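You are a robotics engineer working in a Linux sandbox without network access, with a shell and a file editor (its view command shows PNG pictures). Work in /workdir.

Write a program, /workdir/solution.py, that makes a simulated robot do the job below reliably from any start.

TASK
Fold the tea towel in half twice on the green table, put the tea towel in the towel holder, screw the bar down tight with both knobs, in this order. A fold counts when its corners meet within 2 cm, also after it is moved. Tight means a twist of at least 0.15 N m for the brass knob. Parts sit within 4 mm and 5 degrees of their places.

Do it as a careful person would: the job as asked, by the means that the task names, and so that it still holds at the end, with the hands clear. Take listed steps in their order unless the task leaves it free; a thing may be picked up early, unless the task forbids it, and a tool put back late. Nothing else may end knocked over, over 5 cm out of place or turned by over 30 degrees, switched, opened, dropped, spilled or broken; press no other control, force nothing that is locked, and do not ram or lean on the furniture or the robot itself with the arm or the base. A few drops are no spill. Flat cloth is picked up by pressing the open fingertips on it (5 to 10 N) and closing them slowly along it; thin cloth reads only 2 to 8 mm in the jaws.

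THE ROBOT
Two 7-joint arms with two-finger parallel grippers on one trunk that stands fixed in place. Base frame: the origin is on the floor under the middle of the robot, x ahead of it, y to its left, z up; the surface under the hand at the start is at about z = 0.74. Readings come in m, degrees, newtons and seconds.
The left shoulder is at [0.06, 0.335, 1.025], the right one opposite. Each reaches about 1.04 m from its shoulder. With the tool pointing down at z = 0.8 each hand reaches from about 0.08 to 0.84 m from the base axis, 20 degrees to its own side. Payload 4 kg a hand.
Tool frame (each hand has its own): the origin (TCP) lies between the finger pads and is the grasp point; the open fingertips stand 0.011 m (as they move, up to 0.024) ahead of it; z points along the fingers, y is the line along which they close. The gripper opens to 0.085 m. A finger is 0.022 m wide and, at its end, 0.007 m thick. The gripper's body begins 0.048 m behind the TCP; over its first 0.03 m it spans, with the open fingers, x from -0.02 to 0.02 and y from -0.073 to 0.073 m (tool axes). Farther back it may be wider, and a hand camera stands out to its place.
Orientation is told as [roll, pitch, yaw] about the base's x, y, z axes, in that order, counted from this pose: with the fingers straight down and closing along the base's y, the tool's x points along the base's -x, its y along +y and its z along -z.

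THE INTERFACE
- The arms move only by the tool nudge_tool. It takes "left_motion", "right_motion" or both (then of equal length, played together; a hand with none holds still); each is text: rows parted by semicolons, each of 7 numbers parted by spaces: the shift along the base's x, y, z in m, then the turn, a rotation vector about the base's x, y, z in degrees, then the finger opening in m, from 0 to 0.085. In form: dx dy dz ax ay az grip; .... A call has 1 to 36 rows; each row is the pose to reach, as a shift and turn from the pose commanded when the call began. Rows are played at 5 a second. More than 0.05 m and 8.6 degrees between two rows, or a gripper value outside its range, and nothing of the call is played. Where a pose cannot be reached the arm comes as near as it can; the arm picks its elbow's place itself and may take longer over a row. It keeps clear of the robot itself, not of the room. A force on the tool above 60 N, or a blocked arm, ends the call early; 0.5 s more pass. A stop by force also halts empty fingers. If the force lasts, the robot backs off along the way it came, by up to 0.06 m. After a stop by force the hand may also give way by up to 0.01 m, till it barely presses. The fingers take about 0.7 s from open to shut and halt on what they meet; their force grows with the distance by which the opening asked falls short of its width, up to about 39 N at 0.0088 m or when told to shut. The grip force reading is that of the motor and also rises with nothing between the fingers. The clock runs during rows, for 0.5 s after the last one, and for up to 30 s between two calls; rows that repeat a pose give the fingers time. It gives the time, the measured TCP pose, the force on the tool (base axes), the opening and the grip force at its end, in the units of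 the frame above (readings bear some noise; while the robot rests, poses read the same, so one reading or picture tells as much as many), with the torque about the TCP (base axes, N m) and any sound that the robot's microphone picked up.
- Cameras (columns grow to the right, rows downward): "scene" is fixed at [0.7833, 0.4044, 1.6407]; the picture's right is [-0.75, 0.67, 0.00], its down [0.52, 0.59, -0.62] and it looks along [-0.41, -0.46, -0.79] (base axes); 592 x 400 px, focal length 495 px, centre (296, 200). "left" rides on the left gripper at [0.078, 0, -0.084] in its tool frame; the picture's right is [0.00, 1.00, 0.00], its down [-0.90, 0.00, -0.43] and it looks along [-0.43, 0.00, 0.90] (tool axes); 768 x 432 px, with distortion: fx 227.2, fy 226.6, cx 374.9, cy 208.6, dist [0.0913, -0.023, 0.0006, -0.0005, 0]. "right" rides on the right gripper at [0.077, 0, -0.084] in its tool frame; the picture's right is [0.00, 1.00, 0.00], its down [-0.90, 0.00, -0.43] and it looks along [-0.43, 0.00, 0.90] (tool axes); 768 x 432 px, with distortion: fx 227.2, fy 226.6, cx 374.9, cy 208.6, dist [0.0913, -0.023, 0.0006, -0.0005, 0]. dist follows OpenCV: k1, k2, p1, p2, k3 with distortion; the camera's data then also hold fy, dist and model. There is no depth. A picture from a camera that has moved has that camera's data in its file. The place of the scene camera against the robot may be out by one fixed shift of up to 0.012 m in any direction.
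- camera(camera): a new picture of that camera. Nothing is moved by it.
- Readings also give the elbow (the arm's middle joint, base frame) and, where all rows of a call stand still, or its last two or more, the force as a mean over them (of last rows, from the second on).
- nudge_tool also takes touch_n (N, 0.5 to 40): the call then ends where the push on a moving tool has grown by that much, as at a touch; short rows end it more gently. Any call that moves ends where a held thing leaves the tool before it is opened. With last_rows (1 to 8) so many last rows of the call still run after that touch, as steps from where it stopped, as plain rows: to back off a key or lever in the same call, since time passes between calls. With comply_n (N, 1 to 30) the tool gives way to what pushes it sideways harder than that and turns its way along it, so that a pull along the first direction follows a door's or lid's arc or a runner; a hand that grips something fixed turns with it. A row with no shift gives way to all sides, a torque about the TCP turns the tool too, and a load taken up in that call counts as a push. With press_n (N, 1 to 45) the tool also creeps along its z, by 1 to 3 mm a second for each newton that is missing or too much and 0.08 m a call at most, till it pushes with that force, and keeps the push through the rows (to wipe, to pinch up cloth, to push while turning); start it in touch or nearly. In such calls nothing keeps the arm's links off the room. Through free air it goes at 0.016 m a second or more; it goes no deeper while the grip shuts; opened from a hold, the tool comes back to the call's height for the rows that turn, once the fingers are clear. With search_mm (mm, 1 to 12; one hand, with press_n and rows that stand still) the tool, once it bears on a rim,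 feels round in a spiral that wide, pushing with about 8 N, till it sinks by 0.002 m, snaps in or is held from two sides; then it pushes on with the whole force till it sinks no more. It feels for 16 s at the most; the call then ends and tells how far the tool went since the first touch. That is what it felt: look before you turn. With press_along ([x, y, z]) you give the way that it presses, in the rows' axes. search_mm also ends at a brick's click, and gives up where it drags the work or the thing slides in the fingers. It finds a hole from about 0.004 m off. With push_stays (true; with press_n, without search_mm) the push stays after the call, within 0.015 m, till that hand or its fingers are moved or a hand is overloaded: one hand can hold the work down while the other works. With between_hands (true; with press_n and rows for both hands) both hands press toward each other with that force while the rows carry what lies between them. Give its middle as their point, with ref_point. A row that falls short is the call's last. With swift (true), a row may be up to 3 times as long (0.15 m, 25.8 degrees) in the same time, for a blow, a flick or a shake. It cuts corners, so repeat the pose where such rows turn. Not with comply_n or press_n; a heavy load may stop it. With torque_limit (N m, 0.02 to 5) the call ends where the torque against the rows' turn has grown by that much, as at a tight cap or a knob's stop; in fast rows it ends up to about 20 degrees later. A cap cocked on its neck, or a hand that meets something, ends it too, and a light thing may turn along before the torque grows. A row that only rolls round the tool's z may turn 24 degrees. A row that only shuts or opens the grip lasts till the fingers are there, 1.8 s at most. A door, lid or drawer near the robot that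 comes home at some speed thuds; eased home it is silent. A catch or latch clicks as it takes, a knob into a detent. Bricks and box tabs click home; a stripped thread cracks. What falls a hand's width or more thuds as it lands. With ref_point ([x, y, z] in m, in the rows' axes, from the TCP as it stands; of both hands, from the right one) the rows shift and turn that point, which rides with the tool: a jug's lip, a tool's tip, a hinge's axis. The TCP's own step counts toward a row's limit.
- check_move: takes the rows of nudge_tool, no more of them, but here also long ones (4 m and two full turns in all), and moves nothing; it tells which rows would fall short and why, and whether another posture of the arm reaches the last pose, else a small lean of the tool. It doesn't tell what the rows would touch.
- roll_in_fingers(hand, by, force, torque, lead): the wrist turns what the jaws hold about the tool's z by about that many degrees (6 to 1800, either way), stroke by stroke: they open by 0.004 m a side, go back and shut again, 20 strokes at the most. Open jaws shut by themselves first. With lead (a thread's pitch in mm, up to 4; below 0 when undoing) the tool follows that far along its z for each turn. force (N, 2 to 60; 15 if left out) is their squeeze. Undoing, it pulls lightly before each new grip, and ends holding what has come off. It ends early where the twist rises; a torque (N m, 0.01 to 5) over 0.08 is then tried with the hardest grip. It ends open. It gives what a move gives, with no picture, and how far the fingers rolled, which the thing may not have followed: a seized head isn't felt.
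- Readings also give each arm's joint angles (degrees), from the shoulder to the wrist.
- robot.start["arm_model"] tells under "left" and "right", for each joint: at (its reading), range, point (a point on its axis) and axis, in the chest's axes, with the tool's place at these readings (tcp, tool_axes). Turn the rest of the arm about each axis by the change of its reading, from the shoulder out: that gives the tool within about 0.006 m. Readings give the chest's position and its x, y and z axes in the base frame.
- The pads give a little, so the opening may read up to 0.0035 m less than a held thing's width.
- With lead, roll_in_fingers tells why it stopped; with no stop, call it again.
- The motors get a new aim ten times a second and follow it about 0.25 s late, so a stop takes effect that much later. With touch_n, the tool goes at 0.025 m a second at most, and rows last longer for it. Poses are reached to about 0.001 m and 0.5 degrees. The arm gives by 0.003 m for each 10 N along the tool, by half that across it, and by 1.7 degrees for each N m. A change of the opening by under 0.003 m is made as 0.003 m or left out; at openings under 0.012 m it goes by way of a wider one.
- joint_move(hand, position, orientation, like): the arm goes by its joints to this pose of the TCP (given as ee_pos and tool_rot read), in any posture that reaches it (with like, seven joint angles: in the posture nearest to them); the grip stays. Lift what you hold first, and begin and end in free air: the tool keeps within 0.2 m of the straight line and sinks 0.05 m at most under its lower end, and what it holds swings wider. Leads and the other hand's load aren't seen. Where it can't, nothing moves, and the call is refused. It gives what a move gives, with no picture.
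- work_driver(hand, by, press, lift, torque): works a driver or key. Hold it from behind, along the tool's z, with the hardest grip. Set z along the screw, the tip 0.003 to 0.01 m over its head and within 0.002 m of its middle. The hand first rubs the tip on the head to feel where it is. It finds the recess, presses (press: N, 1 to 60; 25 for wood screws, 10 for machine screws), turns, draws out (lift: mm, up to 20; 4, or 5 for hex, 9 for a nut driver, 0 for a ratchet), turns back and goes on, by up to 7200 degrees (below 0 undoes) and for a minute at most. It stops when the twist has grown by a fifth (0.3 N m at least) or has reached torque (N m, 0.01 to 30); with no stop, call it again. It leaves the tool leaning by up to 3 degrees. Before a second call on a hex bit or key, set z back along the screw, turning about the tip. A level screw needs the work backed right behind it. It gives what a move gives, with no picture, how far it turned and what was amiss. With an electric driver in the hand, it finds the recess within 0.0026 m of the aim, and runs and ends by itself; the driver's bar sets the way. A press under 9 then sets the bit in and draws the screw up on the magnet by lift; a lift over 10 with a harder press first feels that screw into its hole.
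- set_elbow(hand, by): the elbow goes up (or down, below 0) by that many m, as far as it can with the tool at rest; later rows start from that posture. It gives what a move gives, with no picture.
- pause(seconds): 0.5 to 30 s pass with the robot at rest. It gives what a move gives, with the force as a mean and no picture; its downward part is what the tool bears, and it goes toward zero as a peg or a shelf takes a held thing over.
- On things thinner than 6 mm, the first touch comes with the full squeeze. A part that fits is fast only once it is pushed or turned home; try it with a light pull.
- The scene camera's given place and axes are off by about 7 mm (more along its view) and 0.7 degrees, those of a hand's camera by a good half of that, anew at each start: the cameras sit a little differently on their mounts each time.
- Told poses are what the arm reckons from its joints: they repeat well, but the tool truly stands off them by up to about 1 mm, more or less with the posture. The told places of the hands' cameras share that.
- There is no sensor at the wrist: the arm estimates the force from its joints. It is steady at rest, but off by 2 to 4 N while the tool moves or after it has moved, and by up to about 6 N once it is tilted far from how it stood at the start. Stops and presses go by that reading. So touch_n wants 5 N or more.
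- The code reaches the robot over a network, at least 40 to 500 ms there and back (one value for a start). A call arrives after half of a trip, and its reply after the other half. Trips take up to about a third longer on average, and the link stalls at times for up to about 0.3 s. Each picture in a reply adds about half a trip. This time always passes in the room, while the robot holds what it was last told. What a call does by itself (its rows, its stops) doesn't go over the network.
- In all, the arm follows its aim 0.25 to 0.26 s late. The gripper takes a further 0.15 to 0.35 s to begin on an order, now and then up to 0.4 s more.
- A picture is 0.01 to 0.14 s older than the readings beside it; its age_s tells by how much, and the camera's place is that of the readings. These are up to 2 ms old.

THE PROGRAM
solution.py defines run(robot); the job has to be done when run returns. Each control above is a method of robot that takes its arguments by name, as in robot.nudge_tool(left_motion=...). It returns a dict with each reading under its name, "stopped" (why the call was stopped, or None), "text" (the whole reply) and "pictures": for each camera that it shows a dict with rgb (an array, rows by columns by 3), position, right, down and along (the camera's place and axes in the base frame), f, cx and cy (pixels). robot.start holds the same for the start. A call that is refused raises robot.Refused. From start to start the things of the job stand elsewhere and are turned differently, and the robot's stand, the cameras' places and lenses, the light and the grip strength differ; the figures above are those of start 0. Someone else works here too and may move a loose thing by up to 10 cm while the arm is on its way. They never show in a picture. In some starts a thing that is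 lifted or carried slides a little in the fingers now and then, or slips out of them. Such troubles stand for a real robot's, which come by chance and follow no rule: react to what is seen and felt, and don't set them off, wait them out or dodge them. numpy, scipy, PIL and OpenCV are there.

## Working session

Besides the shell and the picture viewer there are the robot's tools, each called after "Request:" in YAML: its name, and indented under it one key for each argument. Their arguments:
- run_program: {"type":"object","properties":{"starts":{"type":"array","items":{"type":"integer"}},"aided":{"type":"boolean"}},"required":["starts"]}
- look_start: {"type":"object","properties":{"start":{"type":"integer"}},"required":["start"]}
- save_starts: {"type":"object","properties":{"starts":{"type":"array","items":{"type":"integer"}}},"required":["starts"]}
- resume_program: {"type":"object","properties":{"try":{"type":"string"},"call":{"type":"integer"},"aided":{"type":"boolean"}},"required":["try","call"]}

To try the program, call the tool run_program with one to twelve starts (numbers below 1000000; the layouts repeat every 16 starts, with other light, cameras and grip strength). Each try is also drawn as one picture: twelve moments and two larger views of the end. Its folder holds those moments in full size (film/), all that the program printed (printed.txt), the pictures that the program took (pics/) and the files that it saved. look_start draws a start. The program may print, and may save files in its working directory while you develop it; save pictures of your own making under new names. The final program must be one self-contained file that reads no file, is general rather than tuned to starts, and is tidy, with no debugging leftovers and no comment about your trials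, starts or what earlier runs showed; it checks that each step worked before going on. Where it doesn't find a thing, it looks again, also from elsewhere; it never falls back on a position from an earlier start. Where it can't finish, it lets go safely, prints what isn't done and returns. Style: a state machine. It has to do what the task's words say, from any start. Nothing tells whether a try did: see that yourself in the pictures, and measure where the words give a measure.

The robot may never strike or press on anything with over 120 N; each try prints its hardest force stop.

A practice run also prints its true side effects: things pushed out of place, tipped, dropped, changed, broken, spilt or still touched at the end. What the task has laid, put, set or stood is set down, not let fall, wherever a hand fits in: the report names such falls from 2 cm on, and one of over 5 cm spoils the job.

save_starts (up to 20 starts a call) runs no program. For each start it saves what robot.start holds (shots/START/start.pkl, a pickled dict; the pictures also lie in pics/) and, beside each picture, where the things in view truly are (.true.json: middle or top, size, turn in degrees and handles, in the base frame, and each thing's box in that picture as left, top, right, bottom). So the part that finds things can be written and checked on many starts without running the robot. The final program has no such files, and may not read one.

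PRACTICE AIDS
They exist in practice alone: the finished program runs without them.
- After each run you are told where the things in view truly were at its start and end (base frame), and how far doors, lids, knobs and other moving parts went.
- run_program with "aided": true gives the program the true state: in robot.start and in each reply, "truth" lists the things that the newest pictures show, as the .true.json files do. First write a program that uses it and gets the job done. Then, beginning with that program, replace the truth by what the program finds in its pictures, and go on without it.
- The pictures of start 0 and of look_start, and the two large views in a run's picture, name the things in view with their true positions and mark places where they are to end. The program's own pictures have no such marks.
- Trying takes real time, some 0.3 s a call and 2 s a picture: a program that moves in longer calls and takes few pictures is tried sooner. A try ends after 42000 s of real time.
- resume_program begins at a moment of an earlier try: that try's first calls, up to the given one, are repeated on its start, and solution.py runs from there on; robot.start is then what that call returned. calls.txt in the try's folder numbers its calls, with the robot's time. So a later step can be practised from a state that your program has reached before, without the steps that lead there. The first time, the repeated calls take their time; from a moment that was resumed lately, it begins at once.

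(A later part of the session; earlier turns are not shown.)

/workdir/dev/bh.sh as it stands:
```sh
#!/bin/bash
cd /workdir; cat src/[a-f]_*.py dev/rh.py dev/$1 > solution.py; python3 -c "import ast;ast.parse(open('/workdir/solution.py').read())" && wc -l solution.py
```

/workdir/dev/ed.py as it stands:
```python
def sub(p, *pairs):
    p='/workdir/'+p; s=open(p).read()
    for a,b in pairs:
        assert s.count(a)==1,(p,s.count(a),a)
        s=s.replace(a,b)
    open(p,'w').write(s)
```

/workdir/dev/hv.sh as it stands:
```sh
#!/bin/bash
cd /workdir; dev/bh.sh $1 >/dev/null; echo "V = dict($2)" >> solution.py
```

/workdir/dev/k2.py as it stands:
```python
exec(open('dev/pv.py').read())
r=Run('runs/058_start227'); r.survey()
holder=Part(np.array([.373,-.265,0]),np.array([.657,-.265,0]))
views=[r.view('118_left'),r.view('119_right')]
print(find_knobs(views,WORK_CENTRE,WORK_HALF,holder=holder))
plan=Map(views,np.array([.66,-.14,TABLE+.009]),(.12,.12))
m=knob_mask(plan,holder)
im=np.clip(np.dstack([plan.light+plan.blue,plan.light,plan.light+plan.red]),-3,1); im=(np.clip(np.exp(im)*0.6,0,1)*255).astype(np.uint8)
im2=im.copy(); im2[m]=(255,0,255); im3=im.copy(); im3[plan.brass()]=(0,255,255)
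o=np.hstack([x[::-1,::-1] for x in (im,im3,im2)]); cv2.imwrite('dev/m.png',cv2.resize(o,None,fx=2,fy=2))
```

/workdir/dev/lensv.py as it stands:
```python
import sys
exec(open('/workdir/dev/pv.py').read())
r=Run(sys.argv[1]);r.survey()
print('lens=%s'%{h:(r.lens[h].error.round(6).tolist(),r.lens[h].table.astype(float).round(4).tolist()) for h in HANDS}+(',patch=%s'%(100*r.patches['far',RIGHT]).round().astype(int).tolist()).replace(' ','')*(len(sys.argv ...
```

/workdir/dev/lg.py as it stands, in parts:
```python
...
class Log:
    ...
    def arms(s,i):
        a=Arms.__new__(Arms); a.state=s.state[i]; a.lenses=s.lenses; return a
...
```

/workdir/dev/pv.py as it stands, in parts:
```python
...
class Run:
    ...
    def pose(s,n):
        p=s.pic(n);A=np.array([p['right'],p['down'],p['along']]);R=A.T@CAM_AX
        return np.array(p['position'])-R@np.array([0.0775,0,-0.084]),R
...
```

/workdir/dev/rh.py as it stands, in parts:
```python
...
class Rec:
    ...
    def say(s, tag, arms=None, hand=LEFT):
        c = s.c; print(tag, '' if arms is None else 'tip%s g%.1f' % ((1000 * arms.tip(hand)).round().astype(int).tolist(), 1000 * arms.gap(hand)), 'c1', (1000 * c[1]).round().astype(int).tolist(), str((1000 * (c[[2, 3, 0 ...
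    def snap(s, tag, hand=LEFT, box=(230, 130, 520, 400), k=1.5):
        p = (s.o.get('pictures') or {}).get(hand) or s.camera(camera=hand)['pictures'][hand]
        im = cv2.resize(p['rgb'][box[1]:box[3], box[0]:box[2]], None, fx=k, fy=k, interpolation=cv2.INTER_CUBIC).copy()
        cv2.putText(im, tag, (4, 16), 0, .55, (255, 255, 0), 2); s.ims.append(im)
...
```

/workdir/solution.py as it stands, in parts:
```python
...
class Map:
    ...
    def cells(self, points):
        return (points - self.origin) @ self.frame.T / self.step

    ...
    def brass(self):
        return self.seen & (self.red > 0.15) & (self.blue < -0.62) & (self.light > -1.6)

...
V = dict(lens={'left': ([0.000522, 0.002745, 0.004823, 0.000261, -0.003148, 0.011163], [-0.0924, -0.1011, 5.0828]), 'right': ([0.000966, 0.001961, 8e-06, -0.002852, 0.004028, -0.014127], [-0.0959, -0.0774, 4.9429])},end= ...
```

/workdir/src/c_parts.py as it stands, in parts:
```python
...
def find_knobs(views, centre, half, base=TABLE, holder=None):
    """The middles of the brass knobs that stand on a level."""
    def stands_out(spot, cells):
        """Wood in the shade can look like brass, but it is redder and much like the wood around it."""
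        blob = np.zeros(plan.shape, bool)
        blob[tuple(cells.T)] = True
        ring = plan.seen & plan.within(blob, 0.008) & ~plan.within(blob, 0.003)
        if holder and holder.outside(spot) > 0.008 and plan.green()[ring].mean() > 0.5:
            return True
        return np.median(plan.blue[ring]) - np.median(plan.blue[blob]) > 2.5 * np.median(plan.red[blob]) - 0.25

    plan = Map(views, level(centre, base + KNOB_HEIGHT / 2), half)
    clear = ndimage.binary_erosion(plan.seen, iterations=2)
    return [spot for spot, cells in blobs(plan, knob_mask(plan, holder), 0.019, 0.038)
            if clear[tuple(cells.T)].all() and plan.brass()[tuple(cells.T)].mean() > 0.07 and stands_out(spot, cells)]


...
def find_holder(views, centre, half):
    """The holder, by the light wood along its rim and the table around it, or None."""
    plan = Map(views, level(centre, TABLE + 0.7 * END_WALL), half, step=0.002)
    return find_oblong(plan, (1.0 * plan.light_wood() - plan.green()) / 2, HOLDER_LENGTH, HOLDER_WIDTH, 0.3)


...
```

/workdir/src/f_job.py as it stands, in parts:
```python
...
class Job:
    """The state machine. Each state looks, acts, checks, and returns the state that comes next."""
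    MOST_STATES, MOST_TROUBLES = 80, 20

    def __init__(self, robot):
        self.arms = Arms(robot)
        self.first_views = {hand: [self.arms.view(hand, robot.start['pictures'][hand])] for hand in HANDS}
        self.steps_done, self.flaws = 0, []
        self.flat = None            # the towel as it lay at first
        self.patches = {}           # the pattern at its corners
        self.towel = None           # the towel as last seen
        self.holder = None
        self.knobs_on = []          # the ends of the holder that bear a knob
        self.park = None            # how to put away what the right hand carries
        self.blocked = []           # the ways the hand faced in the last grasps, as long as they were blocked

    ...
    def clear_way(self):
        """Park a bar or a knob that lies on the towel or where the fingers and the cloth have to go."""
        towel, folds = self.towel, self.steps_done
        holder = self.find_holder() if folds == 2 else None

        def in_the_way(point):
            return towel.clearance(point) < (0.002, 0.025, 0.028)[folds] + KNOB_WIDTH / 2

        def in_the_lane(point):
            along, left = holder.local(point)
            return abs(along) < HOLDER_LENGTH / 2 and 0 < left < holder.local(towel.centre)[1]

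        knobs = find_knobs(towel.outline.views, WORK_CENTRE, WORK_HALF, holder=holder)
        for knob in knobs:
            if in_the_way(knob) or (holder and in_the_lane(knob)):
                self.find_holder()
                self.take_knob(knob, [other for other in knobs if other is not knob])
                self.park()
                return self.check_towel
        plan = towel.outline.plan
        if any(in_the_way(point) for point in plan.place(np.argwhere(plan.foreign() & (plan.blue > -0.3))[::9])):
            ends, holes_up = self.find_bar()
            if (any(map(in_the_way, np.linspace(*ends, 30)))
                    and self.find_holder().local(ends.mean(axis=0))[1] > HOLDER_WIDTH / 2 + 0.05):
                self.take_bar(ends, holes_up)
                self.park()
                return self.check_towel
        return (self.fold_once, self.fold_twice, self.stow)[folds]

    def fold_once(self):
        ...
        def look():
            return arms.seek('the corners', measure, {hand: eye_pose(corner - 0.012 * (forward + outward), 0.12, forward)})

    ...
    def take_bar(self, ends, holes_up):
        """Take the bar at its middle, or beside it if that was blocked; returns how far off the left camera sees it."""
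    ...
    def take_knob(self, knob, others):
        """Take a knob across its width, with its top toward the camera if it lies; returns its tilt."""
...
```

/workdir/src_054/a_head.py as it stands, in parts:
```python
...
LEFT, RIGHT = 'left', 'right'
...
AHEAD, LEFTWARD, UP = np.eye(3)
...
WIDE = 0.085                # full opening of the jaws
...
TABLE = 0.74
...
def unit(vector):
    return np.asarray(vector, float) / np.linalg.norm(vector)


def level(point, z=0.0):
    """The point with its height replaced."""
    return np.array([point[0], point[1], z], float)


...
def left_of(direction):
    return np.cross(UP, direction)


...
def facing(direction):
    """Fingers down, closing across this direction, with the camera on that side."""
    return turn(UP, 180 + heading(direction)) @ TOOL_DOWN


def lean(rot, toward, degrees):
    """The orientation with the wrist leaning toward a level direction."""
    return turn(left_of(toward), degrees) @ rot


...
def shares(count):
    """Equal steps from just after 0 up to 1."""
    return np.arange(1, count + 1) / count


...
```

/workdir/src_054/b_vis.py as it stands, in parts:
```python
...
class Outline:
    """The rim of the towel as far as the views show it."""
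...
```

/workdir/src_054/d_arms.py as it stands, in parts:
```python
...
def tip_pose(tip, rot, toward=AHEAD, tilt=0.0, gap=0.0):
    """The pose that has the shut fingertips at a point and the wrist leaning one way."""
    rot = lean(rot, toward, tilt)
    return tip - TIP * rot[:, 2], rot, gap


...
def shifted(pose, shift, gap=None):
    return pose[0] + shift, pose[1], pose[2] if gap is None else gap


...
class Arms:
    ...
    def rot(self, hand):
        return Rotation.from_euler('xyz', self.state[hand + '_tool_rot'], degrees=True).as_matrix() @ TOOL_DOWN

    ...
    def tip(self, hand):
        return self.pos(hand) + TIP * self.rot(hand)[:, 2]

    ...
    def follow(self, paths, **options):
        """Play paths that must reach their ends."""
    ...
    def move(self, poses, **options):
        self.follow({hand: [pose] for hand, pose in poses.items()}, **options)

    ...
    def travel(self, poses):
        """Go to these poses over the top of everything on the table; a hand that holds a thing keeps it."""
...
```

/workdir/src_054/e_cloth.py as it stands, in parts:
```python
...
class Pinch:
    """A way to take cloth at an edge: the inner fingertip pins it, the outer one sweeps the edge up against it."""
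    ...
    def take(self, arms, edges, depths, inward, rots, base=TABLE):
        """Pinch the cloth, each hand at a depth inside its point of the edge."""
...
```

```bash
cd /workdir; for r in 034 035 036 037 038 039 040 041 042 043; do for d in runs/${r}_*; do echo "== $d"; grep -v NOTE $d/printed.txt | cut -c1-150 | head -12; done; done; cat dev/h3.py | head -40
```

```text
== runs/034_start4
start tip[472, 37, 742] g2.7 c1 [639, 163, 741] [[2,1,2],[-2,3,6],[-11,-10,6]] max 17
wait tip[472, 37, 742] g2.7 c1 [639, 163, 741] [[2,1,2],[-2,3,6],[-11,-10,6]] max 17
back tip[472, 47, 777] g49.6 c1 [637, 163, 741] [[3,0,2],[-2,3,6],[-11,-13,6]] max 20
Traceback (most recent call last):
  File "solution.py", line 1635, in run
    try: experiment(arms, R)
         ~~~~~~~~~~^^^^^^^^^
  File "solution.py", line 1648, in experiment
    arms.travel({RIGHT: tip_pose(level(crease - 0.04 * fw, TABLE + 0.065), rot, gap=WIDE)})
    ~~~~~~~~~~~^^^^^^^^^^^^^^^^^^^^^^^^^^^^^^^^^^^^^^^^^^^^^^^^^^^^^^^^^^^^^^^^^^^^^^^^^^^^
  File "solution.py", line 744, in travel
    self.rise([hand for hand, pose in poses.items() if distance(self.pos(hand), pose[0]) > 0.04])
== runs/035_start5
start tip[468, 40, 742] g5.6 c1 [629, 166, 741] [[1,2,2],[0,4,6],[-10,-7,7]] max 15
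wait tip[468, 40, 742] g5.6 c1 [629, 166, 741] [[1,2,2],[0,4,6],[-10,-7,7]] max 15
back tip[469, 56, 784] g50.0 c1 [628, 165, 741] [[2,1,2],[-1,5,6],[-10,-8,6]] max 16
Traceback (most recent call last):
  File "solution.py", line 1645, in run
    try: experiment(arms, R)
         ~~~~~~~~~~^^^^^^^^^
  File "solution.py", line 1658, in experiment
    arms.travel({RIGHT: tip_pose(level(crease - 0.04 * fw, TABLE + 0.065), rot, gap=WIDE)})
    ~~~~~~~~~~~^^^^^^^^^^^^^^^^^^^^^^^^^^^^^^^^^^^^^^^^^^^^^^^^^^^^^^^^^^^^^^^^^^^^^^^^^^^^
  File "solution.py", line 744, in travel
    self.rise([hand for hand, pose in poses.items() if distance(self.pos(hand), pose[0]) > 0.04])
== runs/036_start4
start tip[472, 37, 742] g2.7 c1 [639, 163, 741] [[2,1,2],[-2,3,6],[-11,-10,6]] max 17
wait tip[472, 37, 742] g2.7 c1 [639, 163, 741] [[2,1,2],[-2,3,6],[-11,-10,6]] max 17
back tip[472, 51, 784] g49.6 c1 [637, 163, 741] [[3,1,2],[-2,3,6],[-11,-13,6]] max 20
Traceback (most recent call last):
  File "solution.py", line 1645, in run
    try: experiment(arms, R)
         ~~~~~~~~~~^^^^^^^^^
  File "solution.py", line 1658, in experiment
    arms.travel({RIGHT: tip_pose(level(crease - 0.04 * fw, TABLE + 0.065), rot, gap=WIDE)})
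    ~~~~~~~~~~~^^^^^^^^^^^^^^^^^^^^^^^^^^^^^^^^^^^^^^^^^^^^^^^^^^^^^^^^^^^^^^^^^^^^^^^^^^^^
  File "solution.py", line 744, in travel
    self.rise([hand for hand, pose in poses.items() if distance(self.pos(hand), pose[0]) > 0.04])
== runs/037_start5
start tip[468, 40, 742] g5.6 c1 [629, 166, 741] [[1,2,2],[0,4,6],[-10,-7,7]] max 15
test tip[466, 42, 743] g2.4 c1 [630, 166, 741] [[1,1,2],[0,4,8],[-13,-6,8]] max 17
back tip[469, 85, 834] g50.0 c1 [627, 166, 741] [[1,2,2],[-2,5,5],[-17,-7,6]] max 21
edge [0.46767581 0.01954075 0.        ] pin [0.46840588 0.04044733 0.74248424]
pinch tip[470, 48, 744] g6.4 c1 [636, 166, 741] [[2,1,2],[-2,5,6],[-18,-8,6]] max 22
test tip[469, 48, 748] g4.4 c1 [636, 166, 741] [[2,1,2],[-2,5,6],[-18,-9,6]] max 23
lift tip[467, -2, 801] g2.7 c1 [611, 118, 741] [[1,2,2],[-3,5,6],[-21,-14,6]] max 27
drag tip[463, -103, 801] g2.7 c1 [601, 26, 741] [[1,2,2],[-3,5,7],[-20,-17,6]] max 29
real 329
== runs/038_start4
start tip[472, 37, 742] g2.7 c1 [639, 163, 741] [[2,1,2],[-2,3,6],[-11,-10,6]] max 17
test tip[471, 38, 746] g2.7 c1 [639, 163, 741] [[2,1,2],[-2,3,6],[-11,-10,6]] max 17
back tip[473, 83, 832] g49.6 c1 [637, 163, 741] [[2,1,2],[-2,3,6],[-12,-12,6]] max 20
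edge [0.47128047 0.02059409 0.        ] pin [0.47191782 0.03718467 0.74195351]
pinch tip[473, 48, 742] g2.7 c1 [644, 167, 741] [[3,1,2],[-2,3,6],[-13,-12,7]] max 21
test tip[472, 48, 746] g2.4 c1 [645, 167, 741] [[2,1,2],[-2,3,6],[-13,-12,7]] max 20
back tip[474, 92, 832] g50.3 c1 [641, 167, 741] [[3,1,2],[-2,3,6],[-12,-13,6]] max 21
edge [0.47262803 0.03117429 0.        ] pin [0.4732725  0.04795009 0.74224134]
pinch tip[474, 58, 742] g3.2 c1 [650, 171, 741] [[3,0,2],[-1,2,6],[-15,-14,7]] max 23
test tip[473, 59, 746] g2.4 c1 [651, 170, 741] [[2,1,2],[-2,3,6],[-15,-14,7]] max 23
lift tip[471, 8, 800] g2.4 c1 [620, 130, 741] [[2,1,2],[-3,3,6],[-16,-19,7]] max 27
drag tip[467, -91, 800] g2.4 c1 [603, 45, 741] [[3,1,2],[-2,2,6],[-13,-22,7]] max 28
== runs/039_start4
{'t': 0.0035, 'f': 10, 'd': 0.03}
start tip[431, 14, 805] g85.2 c1 [630, 164, 741] [[2,1,2],[-2,3,5],[-7,-7,6]] max 13
pressed in 3.9 out 0.6 T[-0.05, 0.21, 0.09]
pinch F[2.3, -2.6, 5.8] tip[473, 38, 742] g4.4 c1 [632, 165, 741] [[3,0,2],[-4,3,5],[-11,-7,6]] max 16
lift tip[471, -11, 793] g2.0 c1 [617, 126, 741] [[3,1,2],[-7,3,5],[-16,-18,6]] max 27
real 203
== runs/040_start4
{'t': 0.0035, 'f': 18, 'd': 0.03}
start tip[431, 14, 805] g85.2 c1 [630, 164, 741] [[2,1,2],[-2,3,5],[-7,-7,6]] max 13
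pressed in 3.9 out 0.5 T[-0.2, 0.31, 0.08]
pinch F[0.3, -8.4, 17.0] tip[475, 36, 742] g4.1 c1 [636, 166, 741] [[3,0,2],[-11,4,5],[-17,-8,6]] max 22
lift tip[470, -11, 788] g2.0 c1 [611, 133, 741] [[2,1,2],[-14,3,5],[-20,-14,6]] max 27
real 190
== runs/041_start4
{'t': 0.005, 'f': 10, 'd': 0.03}
start tip[431, 14, 805] g85.2 c1 [630, 164, 741] [[2,1,2],[-2,3,5],[-7,-7,6]] max 13
pressed in 5.0 out 0.4 T[-0.01, 0.17, 0.01]
pinch F[0.1, -3.1, 4.4] tip[473, 38, 742] g2.7 c1 [639, 164, 741] [[2,1,2],[-2,3,6],[-11,-11,6]] max 18
lift tip[470, -12, 795] g2.4 c1 [614, 126, 741] [[2,1,2],[-3,3,5],[-12,-20,7]] max 26
real 271
== runs/042_start4
{'t': 0.005, 'f': 10, 'd': 0.023}
start tip[431, 14, 805] g85.2 c1 [630, 164, 741] [[2,1,2],[-2,3,5],[-7,-7,6]] max 13
pressed in 5.2 out 0.2 T[-0.15, 0.06, 0.03]
pinch F[1.8, -2.2, 5.5] tip[473, 33, 743] g4.4 c1 [631, 162, 741] [[2,0,2],[-6,3,5],[-16,-10,6]] max 21
lift tip[469, -17, 794] g2.4 c1 [594, 131, 741] [[2,1,2],[-14,1,5],[-20,-14,6]] max 27
real 296
== runs/043_start4
{'t': 0.005, 'f': 10, 'd': 0.017, 'lean': 25}
start tip[431, 14, 805] g85.2 c1 [630, 164, 741] [[2,1,2],[-2,3,5],[-7,-7,6]] max 13
pressed in 5.5 out 0.1 T[0.3, 0.13, 0.12]
pinch F[0.6, -3.2, 12.2] tip[474, 27, 745] g4.8 c1 [629, 165, 741] [[2,1,2],[-2,3,5],[-8,-7,6]] max 13
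lift tip[469, -22, 793] g1.5 c1 [593, 144, 741] [[2,1,2],[-6,2,5],[-12,-11,6]] max 19
real 161
def experiment(arms, R):
    fw = unit(level(arms.rot(RIGHT)[:, 0])); lf = left_of(fw); rot = facing(fw)
    P = Pinch(V['t'], V['f'], V.get('lean', 16), V.get('spare', 0.012), 0); print(V)
    crease = level(arms.tip(RIGHT) + 0.04 * fw)
    outline = Outline(arms.look(RIGHT), level(crease, TABLE + 0.003), (0.12, 0.12))
    edge = outline.edge(crease, -lf, -0.025, 0.025)[0]
    R.say('start', arms, RIGHT)
    press = arms.press
    def press2(*a, **k):
        press(*a, **k); Rr = arms.rot(RIGHT); gp = arms.gap(RIGHT); c = arms.pos(RIGHT) + Rr[:, 2] * reach(gp); s = abs(Rr[2, 1])
        print('pressed in %.1f out %.1f T%s' % (1000 * (c[2] + s * gp / 2 - .74), 1000 * (c[2] - s * (gp / 2 + .007) - .74), arms.state['right_wrist_torque']))
    arms.press = press2
    P.take(arms, {RIGHT: edge}, {RIGHT: V['d']}, lf, {RIGHT: rot}); R.say('pinch F%s' % arms.state['right_ft_force'], arms, RIGHT)
    start = arms.tip(RIGHT); lifted = start + 0.055 * UP - 0.05 * lf
    arms.follow({RIGHT: [tip_pose(start + (lifted - start) * t, rot, -lf, 16 + 14 * t) for t in shares(8)]}); R.say('lift', arms, RIGHT)
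```

```bash
cd /workdir; cat > dev/h12.py <<'E'
def experiment(arms, R):
    arms.lenses[RIGHT].error, arms.lenses[RIGHT].table = map(np.array, V['lens'][RIGHT])
    fw = unit(level(arms.rot(RIGHT)[:, 0])); lf = left_of(fw); rot = facing(fw)
    P = Pinch(V.get('t', .005), V.get('f', 10), V.get('lean', 16), V.get('spare', 0.012), 0)
    crease = level(arms.tip(RIGHT) + (0.04 + V.get('dx', 0)) * fw)
    outline = Outline(arms.look(RIGHT), level(crease, TABLE + 0.003), (0.12, 0.12))
    edge = outline.edge(crease, -lf, -0.025, 0.025)[0]
    R.say('start e%.0f' % (1000 * edge[1]), arms, RIGHT)
    arms.travel({LEFT: (level(edge, TABLE + .06) + np.array([.19, .03, 0]), lean(facing(AHEAD), AHEAD, 0), WIDE)}) if 0 else None
    P.take(arms, {RIGHT: edge}, {RIGHT: V['d']}, lf, {RIGHT: rot}); arms.look(RIGHT); R.say('pinch', arms, RIGHT); R.snap('pinch', RIGHT, (270, 170, 490, 340), 2)
    start = arms.tip(RIGHT); lifted = start + 0.055 * UP - 0.05 * lf
    arms.follow({RIGHT: [tip_pose(start + (lifted - start) * t, rot, -lf, 16 + 14 * t) for t in shares(8)]}); arms.look(RIGHT); R.say('lift', arms, RIGHT); R.snap('lift', RIGHT, (270, 170, 490, 340), 2)
    arms.move({RIGHT: shifted(arms.pose(RIGHT), -0.14 * lf)}, step=0.015); arms.look(RIGHT); R.say('drag', arms, RIGHT); R.snap('drag', RIGHT, (270, 170, 490, 340), 2)
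E
for s in 058_start224 054_start217 054_start223 058_start226 058_start235 054_start213; do python3 dev/lensv.py runs/$s > /tmp/lens_$s.txt; python3 - $s <<'E'
exec(open('dev/pv.py').read())
import sys
d='runs/'+sys.argv[1]; r=Run(d); cam=[l.split()[0] for l in open(d+'/calls.txt') if l.split()[-1]=='camera']
print(d,[(n,c) for n,c in zip([n for n in r.names if n[:3]!='000'],cam) if n.endswith('right') and abs(r.pose(n)[0][2]-.830)<.003 and r.pose(n)[0][1]>0])
E
done; dev/hv.sh h12.py "$(cat /tmp/lens_058_start224.txt),d=0.045"
```

```text
runs/058_start224 [('158_right', '132')]
runs/054_start217 [('142_right', '115')]
runs/054_start223 [('150_right', '124')]
runs/058_start226 [('159_right', '132')]
runs/058_start235 [('142_right', '115')]
runs/054_start213 [('152_right', '124')]
```

Request:
resume_program:
  try: "058_start224"
  call: 132
  aided: true

```text
start 224: the program ran to its end; ended at 289 s after 14 calls; force stops 0; side effects: tea towel is still touched; picture: runs/060_start224/film.png
truly, at the start (base frame, m): tea towel middle [0.585, 0.08, 0.741], its own corners [[0.802, -0.075, 0.741], [0.804, 0.236, 0.741], [0.366, 0.237, 0.741], [0.367, -0.077, 0.742]], 99% lying open; green table top [0.675, 0.29, 0.74], turned 90.0 degrees; towel holder top [0.515, -0.265, 0.748], turned -180.0 degrees; holder bar middle [0.5, -0.097, 0.748], turned -179.0 degrees; brass knob middle [0.718, -0.122, 0.749], turned 95.0 degrees; brass knob middle [0.749, -0.183, 0.749], turned 97.0 degrees; towel holder middle [0.515, -0.265, 0.772], turned -180.0 degrees
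truly, at the end (base frame, m): tea towel middle [0.508, -0.083, 0.763], its own corners [[0.594, -0.024, 0.746], [0.605, -0.006, 0.741], [0.605, -0.005, 0.743], [0.603, -0.002, 0.749]], 23% lying open; green table top [0.675, 0.29, 0.74], turned 90.0 degrees; towel holder top [0.515, -0.265, 0.748], turned -180.0 degrees; holder bar middle [0.5, -0.097, 0.748], turned -179.0 degrees; brass knob middle [0.718, -0.122, 0.749], turned 95.0 degrees; brass knob middle [0.749, -0.183, 0.749], turned 97.0 degrees; towel holder middle [0.515, -0.265, 0.772], turned -180.0 degrees; yellow t-shirt middle [0.601, 0.53, 0.742], its own corners (two of the hem, then the upper outer ends) [[0.37, 0.363, 0.742], [0.37, 0.696, 0.742], [0.716, 0.782, 0.743], [0.716, 0.278, 0.743]], the middle of its top edge [0.804, 0.53, 0.742], 100% lying open
start e15 tip[433, 20, 805] g85.3 c1 [626, 172, 741] [[0,2,2],[-2,7,7],[-5,-2,7]] max 10
pinch tip[475, 57, 742] g3.5 c1 [637, 164, 741] [[0,2,2],[-1,6,6],[-11,-10,9]] max 19
lift tip[473, 8, 793] g3.5 c1 [618, 111, 741] [[0,1,2],[-2,6,6],[-11,-12,6]] max 20
drag tip[474, -132, 793] g3.5 c1 [605, -6, 741] [[0,1,2],[-2,4,8],[-11,-18,5]] max 24
real 319
```

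```bash
cd /workdir; ls runs/060_start224; cp runs/060_start224/m.png dev/m.png
```

```text
calls.txt
film
film.png
m.png
pics
printed.txt
solution.py
```

View /workdir/dev/m.png

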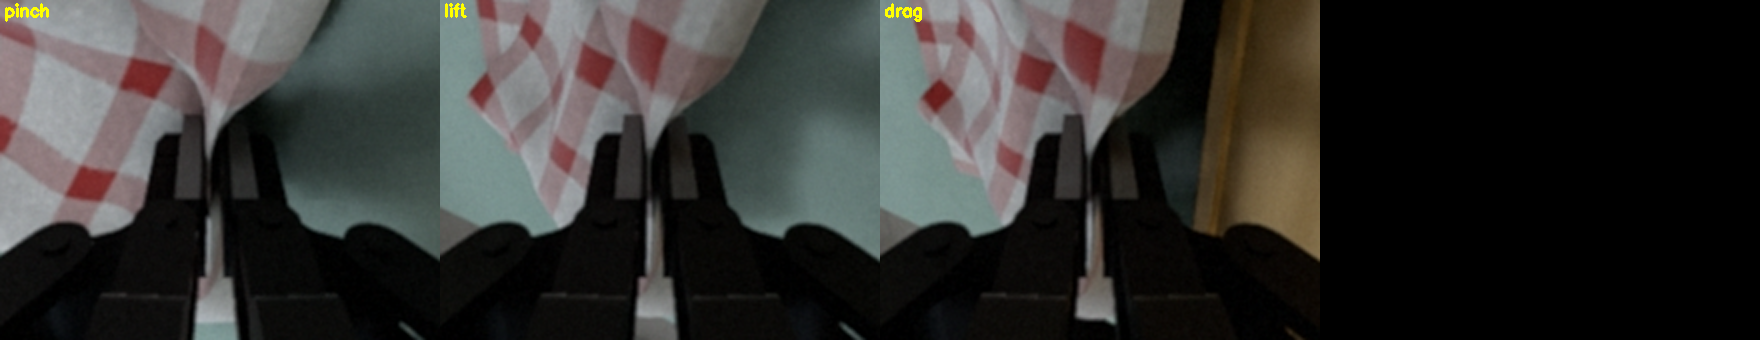

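```bash
cd /workdir; dev/hv.sh h12.py "$(cat /tmp/lens_058_start224.txt),d=0.03"
```

```text
(no output)
```

Request:
resume_program:
  try: "058_start224"
  call: 132
  aided: true

```text
start 224: the program ran to its end; ended at 287 s after 14 calls; force stops 0; side effects: tea towel is still touched; picture: runs/061_start224/film.png
truly, at the start (base frame, m): tea towel middle [0.585, 0.08, 0.741], its own corners [[0.802, -0.075, 0.741], [0.804, 0.236, 0.741], [0.366, 0.237, 0.741], [0.367, -0.077, 0.742]], 99% lying open; green table top [0.675, 0.29, 0.74], turned 90.0 degrees; towel holder top [0.515, -0.265, 0.748], turned -180.0 degrees; holder bar middle [0.5, -0.097, 0.748], turned -179.0 degrees; brass knob middle [0.718, -0.122, 0.749], turned 95.0 degrees; brass knob middle [0.749, -0.183, 0.749], turned 97.0 degrees; towel holder middle [0.515, -0.265, 0.772], turned -180.0 degrees
truly, at the end (base frame, m): tea towel middle [0.509, -0.089, 0.761], its own corners [[0.598, -0.006, 0.748], [0.601, -0.006, 0.741], [0.601, -0.004, 0.743], [0.598, 0.001, 0.747]], 23% lying open; green table top [0.675, 0.29, 0.74], turned 90.0 degrees; towel holder top [0.515, -0.265, 0.748], turned -180.0 degrees; holder bar middle [0.5, -0.097, 0.748], turned -179.0 degrees; brass knob middle [0.718, -0.122, 0.749], turned 95.0 degrees; brass knob middle [0.749, -0.183, 0.749], turned 97.0 degrees; towel holder middle [0.515, -0.265, 0.772], turned -180.0 degrees; yellow t-shirt middle [0.601, 0.53, 0.742], its own corners (two of the hem, then the upper outer ends) [[0.37, 0.363, 0.742], [0.37, 0.696, 0.742], [0.716, 0.782, 0.743], [0.716, 0.278, 0.743]], the middle of its top edge [0.804, 0.53, 0.742], 100% lying open
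start e15 tip[433, 20, 805] g85.3 c1 [626, 172, 741] [[0,2,2],[-2,7,7],[-5,-2,7]] max 10
pinch tip[474, 40, 743] g4.7 c1 [626, 172, 741] [[1,2,2],[-2,7,6],[-4,-1,7]] max 9
lift tip[473, -8, 794] g4.7 c1 [611, 119, 741] [[0,1,2],[-3,6,5],[-4,-1,6]] max 8
drag tip[473, -147, 794] g4.7 c1 [601, -6, 741] [[0,2,2],[-3,7,6],[-3,0,7]] max 10
real 259
```

```bash
cd /workdir; dev/hv.sh h12.py "$(cat /tmp/lens_058_start224.txt),d=0.06,dx=0.03"
```

```text
(no output)
```

Request:
resume_program:
  try: "058_start224"
  call: 132
  aided: true

```text
start 224: the program ran to its end; ended at 292 s after 15 calls; force stops 0; side effects: tea towel is still touched; picture: runs/062_start224/film.png
truly, at the start (base frame, m): tea towel middle [0.585, 0.08, 0.741], its own corners [[0.802, -0.075, 0.741], [0.804, 0.236, 0.741], [0.366, 0.237, 0.741], [0.367, -0.077, 0.742]], 99% lying open; green table top [0.675, 0.29, 0.74], turned 90.0 degrees; towel holder top [0.515, -0.265, 0.748], turned -180.0 degrees; holder bar middle [0.5, -0.097, 0.748], turned -179.0 degrees; brass knob middle [0.718, -0.122, 0.749], turned 95.0 degrees; brass knob middle [0.749, -0.183, 0.749], turned 97.0 degrees; towel holder middle [0.515, -0.265, 0.772], turned -180.0 degrees
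truly, at the end (base frame, m): tea towel middle [0.516, -0.082, 0.766], its own corners [[0.61, -0.029, 0.747], [0.618, -0.002, 0.741], [0.618, -0.001, 0.743], [0.609, -0.01, 0.748]], 24% lying open; green table top [0.675, 0.29, 0.74], turned 90.0 degrees; towel holder top [0.515, -0.265, 0.748], turned -180.0 degrees; holder bar middle [0.5, -0.097, 0.748], turned -179.0 degrees; brass knob middle [0.718, -0.122, 0.749], turned 95.0 degrees; brass knob middle [0.749, -0.183, 0.749], turned 97.0 degrees; towel holder middle [0.515, -0.265, 0.772], turned -180.0 degrees; yellow t-shirt middle [0.601, 0.53, 0.742], its own corners (two of the hem, then the upper outer ends) [[0.37, 0.363, 0.742], [0.37, 0.696, 0.742], [0.716, 0.782, 0.743], [0.716, 0.278, 0.743]], the middle of its top edge [0.804, 0.53, 0.742], 100% lying open
start e16 tip[433, 20, 805] g85.3 c1 [626, 172, 741] [[0,2,2],[-2,7,7],[-5,-2,7]] max 10
  NOTE stopped in row 19 (right hand): the held thing left the tool; the commanded pose is now the measured one
pinch tip[506, 69, 745] g4.7 c1 [635, 177, 741] [[0,2,2],[-6,5,6],[-11,-9,6]] max 16
lift tip[506, 18, 799] g4.0 c1 [622, 122, 741] [[0,1,2],[-10,1,6],[-10,-18,6]] max 22
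drag tip[506, -122, 799] g4.0 c1 [618, -2, 741] [[0,1,2],[-9,-8,7],[-8,-27,6]] max 29
real 333
```

```bash
cd /workdir; python3 - <<'E'
exec(open('/workdir/dev/ed.py').read())
sub('src/f_job.py',
("    MOST_STATES, MOST_TROUBLES = 80, 20\n","    MOST_STATES, MOST_TROUBLES, MOST_CLEARINGS = 80, 20, 5\n"),
("        self.steps_done, self.flaws = 0, []\n","        self.steps_done, self.clearings, self.flaws = 0, 0, []\n"),
("""        holder = self.find_holder() if folds == 2 else None

""","""        holder = self.find_holder() if folds == 2 else None
        next_state = (self.fold_once, self.fold_twice, self.stow)[folds]
        if self.clearings == self.MOST_CLEARINGS:
            return next_state

"""),
("""                self.find_holder()
                self.take_knob(knob, [other""","""                self.clearings += 1
                self.find_holder()
                self.take_knob(knob, [other"""),
("""                self.take_bar(ends, holes_up)
                self.park()
                return self.check_towel
        return (self.fold_once, self.fold_twice, self.stow)[folds]
""","""                self.clearings += 1
                self.take_bar(ends, holes_up)
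                self.park()
                return self.check_towel
        return next_state
"""))
sub('src/c_parts.py',
("""    clear = ndimage.binary_erosion(plan.seen, iterations=2)
""","""    clear, brass = ndimage.binary_erosion(plan.seen, iterations=2), plan.brass()
"""),
("plan.brass()[tuple(cells.T)].mean() > 0.07","brass[tuple(cells.T)].mean() > 0.07"))
E
dev/build.sh; python3 dev/k2.py; python3 dev/mock.py | tail -2; diff runs/solution_058.py solution.py
```

```text
1652 solution.py
[array([ 0.71376592, -0.1428221 ,  0.749     ]), array([ 0.74743608, -0.0957373 ,  0.749     ])]
The job is done.
END t 768.4000000000008 calls 299 [ 0.51491 -0.26479  0.778  ] [array([ 0.37316   , -0.26469   ,  0.79400063]), array([ 0.65719, -0.26469,  0.794  ])] [ 0.51466 -0.27114] 2
554c554
<     clear = ndimage.binary_erosion(plan.seen, iterations=2)
---
>     clear, brass = ndimage.binary_erosion(plan.seen, iterations=2), plan.brass()
556c556
<             if clear[tuple(cells.T)].all() and stands_out(spot, cells)]
---
>             if clear[tuple(cells.T)].all() and brass[tuple(cells.T)].mean() > 0.07 and stands_out(spot, cells)]
934c934
<     MOST_STATES, MOST_TROUBLES = 80, 20
---
>     MOST_STATES, MOST_TROUBLES, MOST_CLEARINGS = 80, 20, 5
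939c939
<         self.steps_done, self.flaws = 0, []
---
>         self.steps_done, self.clearings, self.flaws = 0, 0, []
1017a1018,1020
>         next_state = (self.fold_once, self.fold_twice, self.stow)[folds]
>         if self.clearings == self.MOST_CLEARINGS:
>             return next_state
1028a1032
>                 self.clearings += 1
1037a1042
>                 self.clearings += 1
1041c1046
<         return (self.fold_once, self.fold_twice, self.stow)[folds]
---
>         return next_state
```

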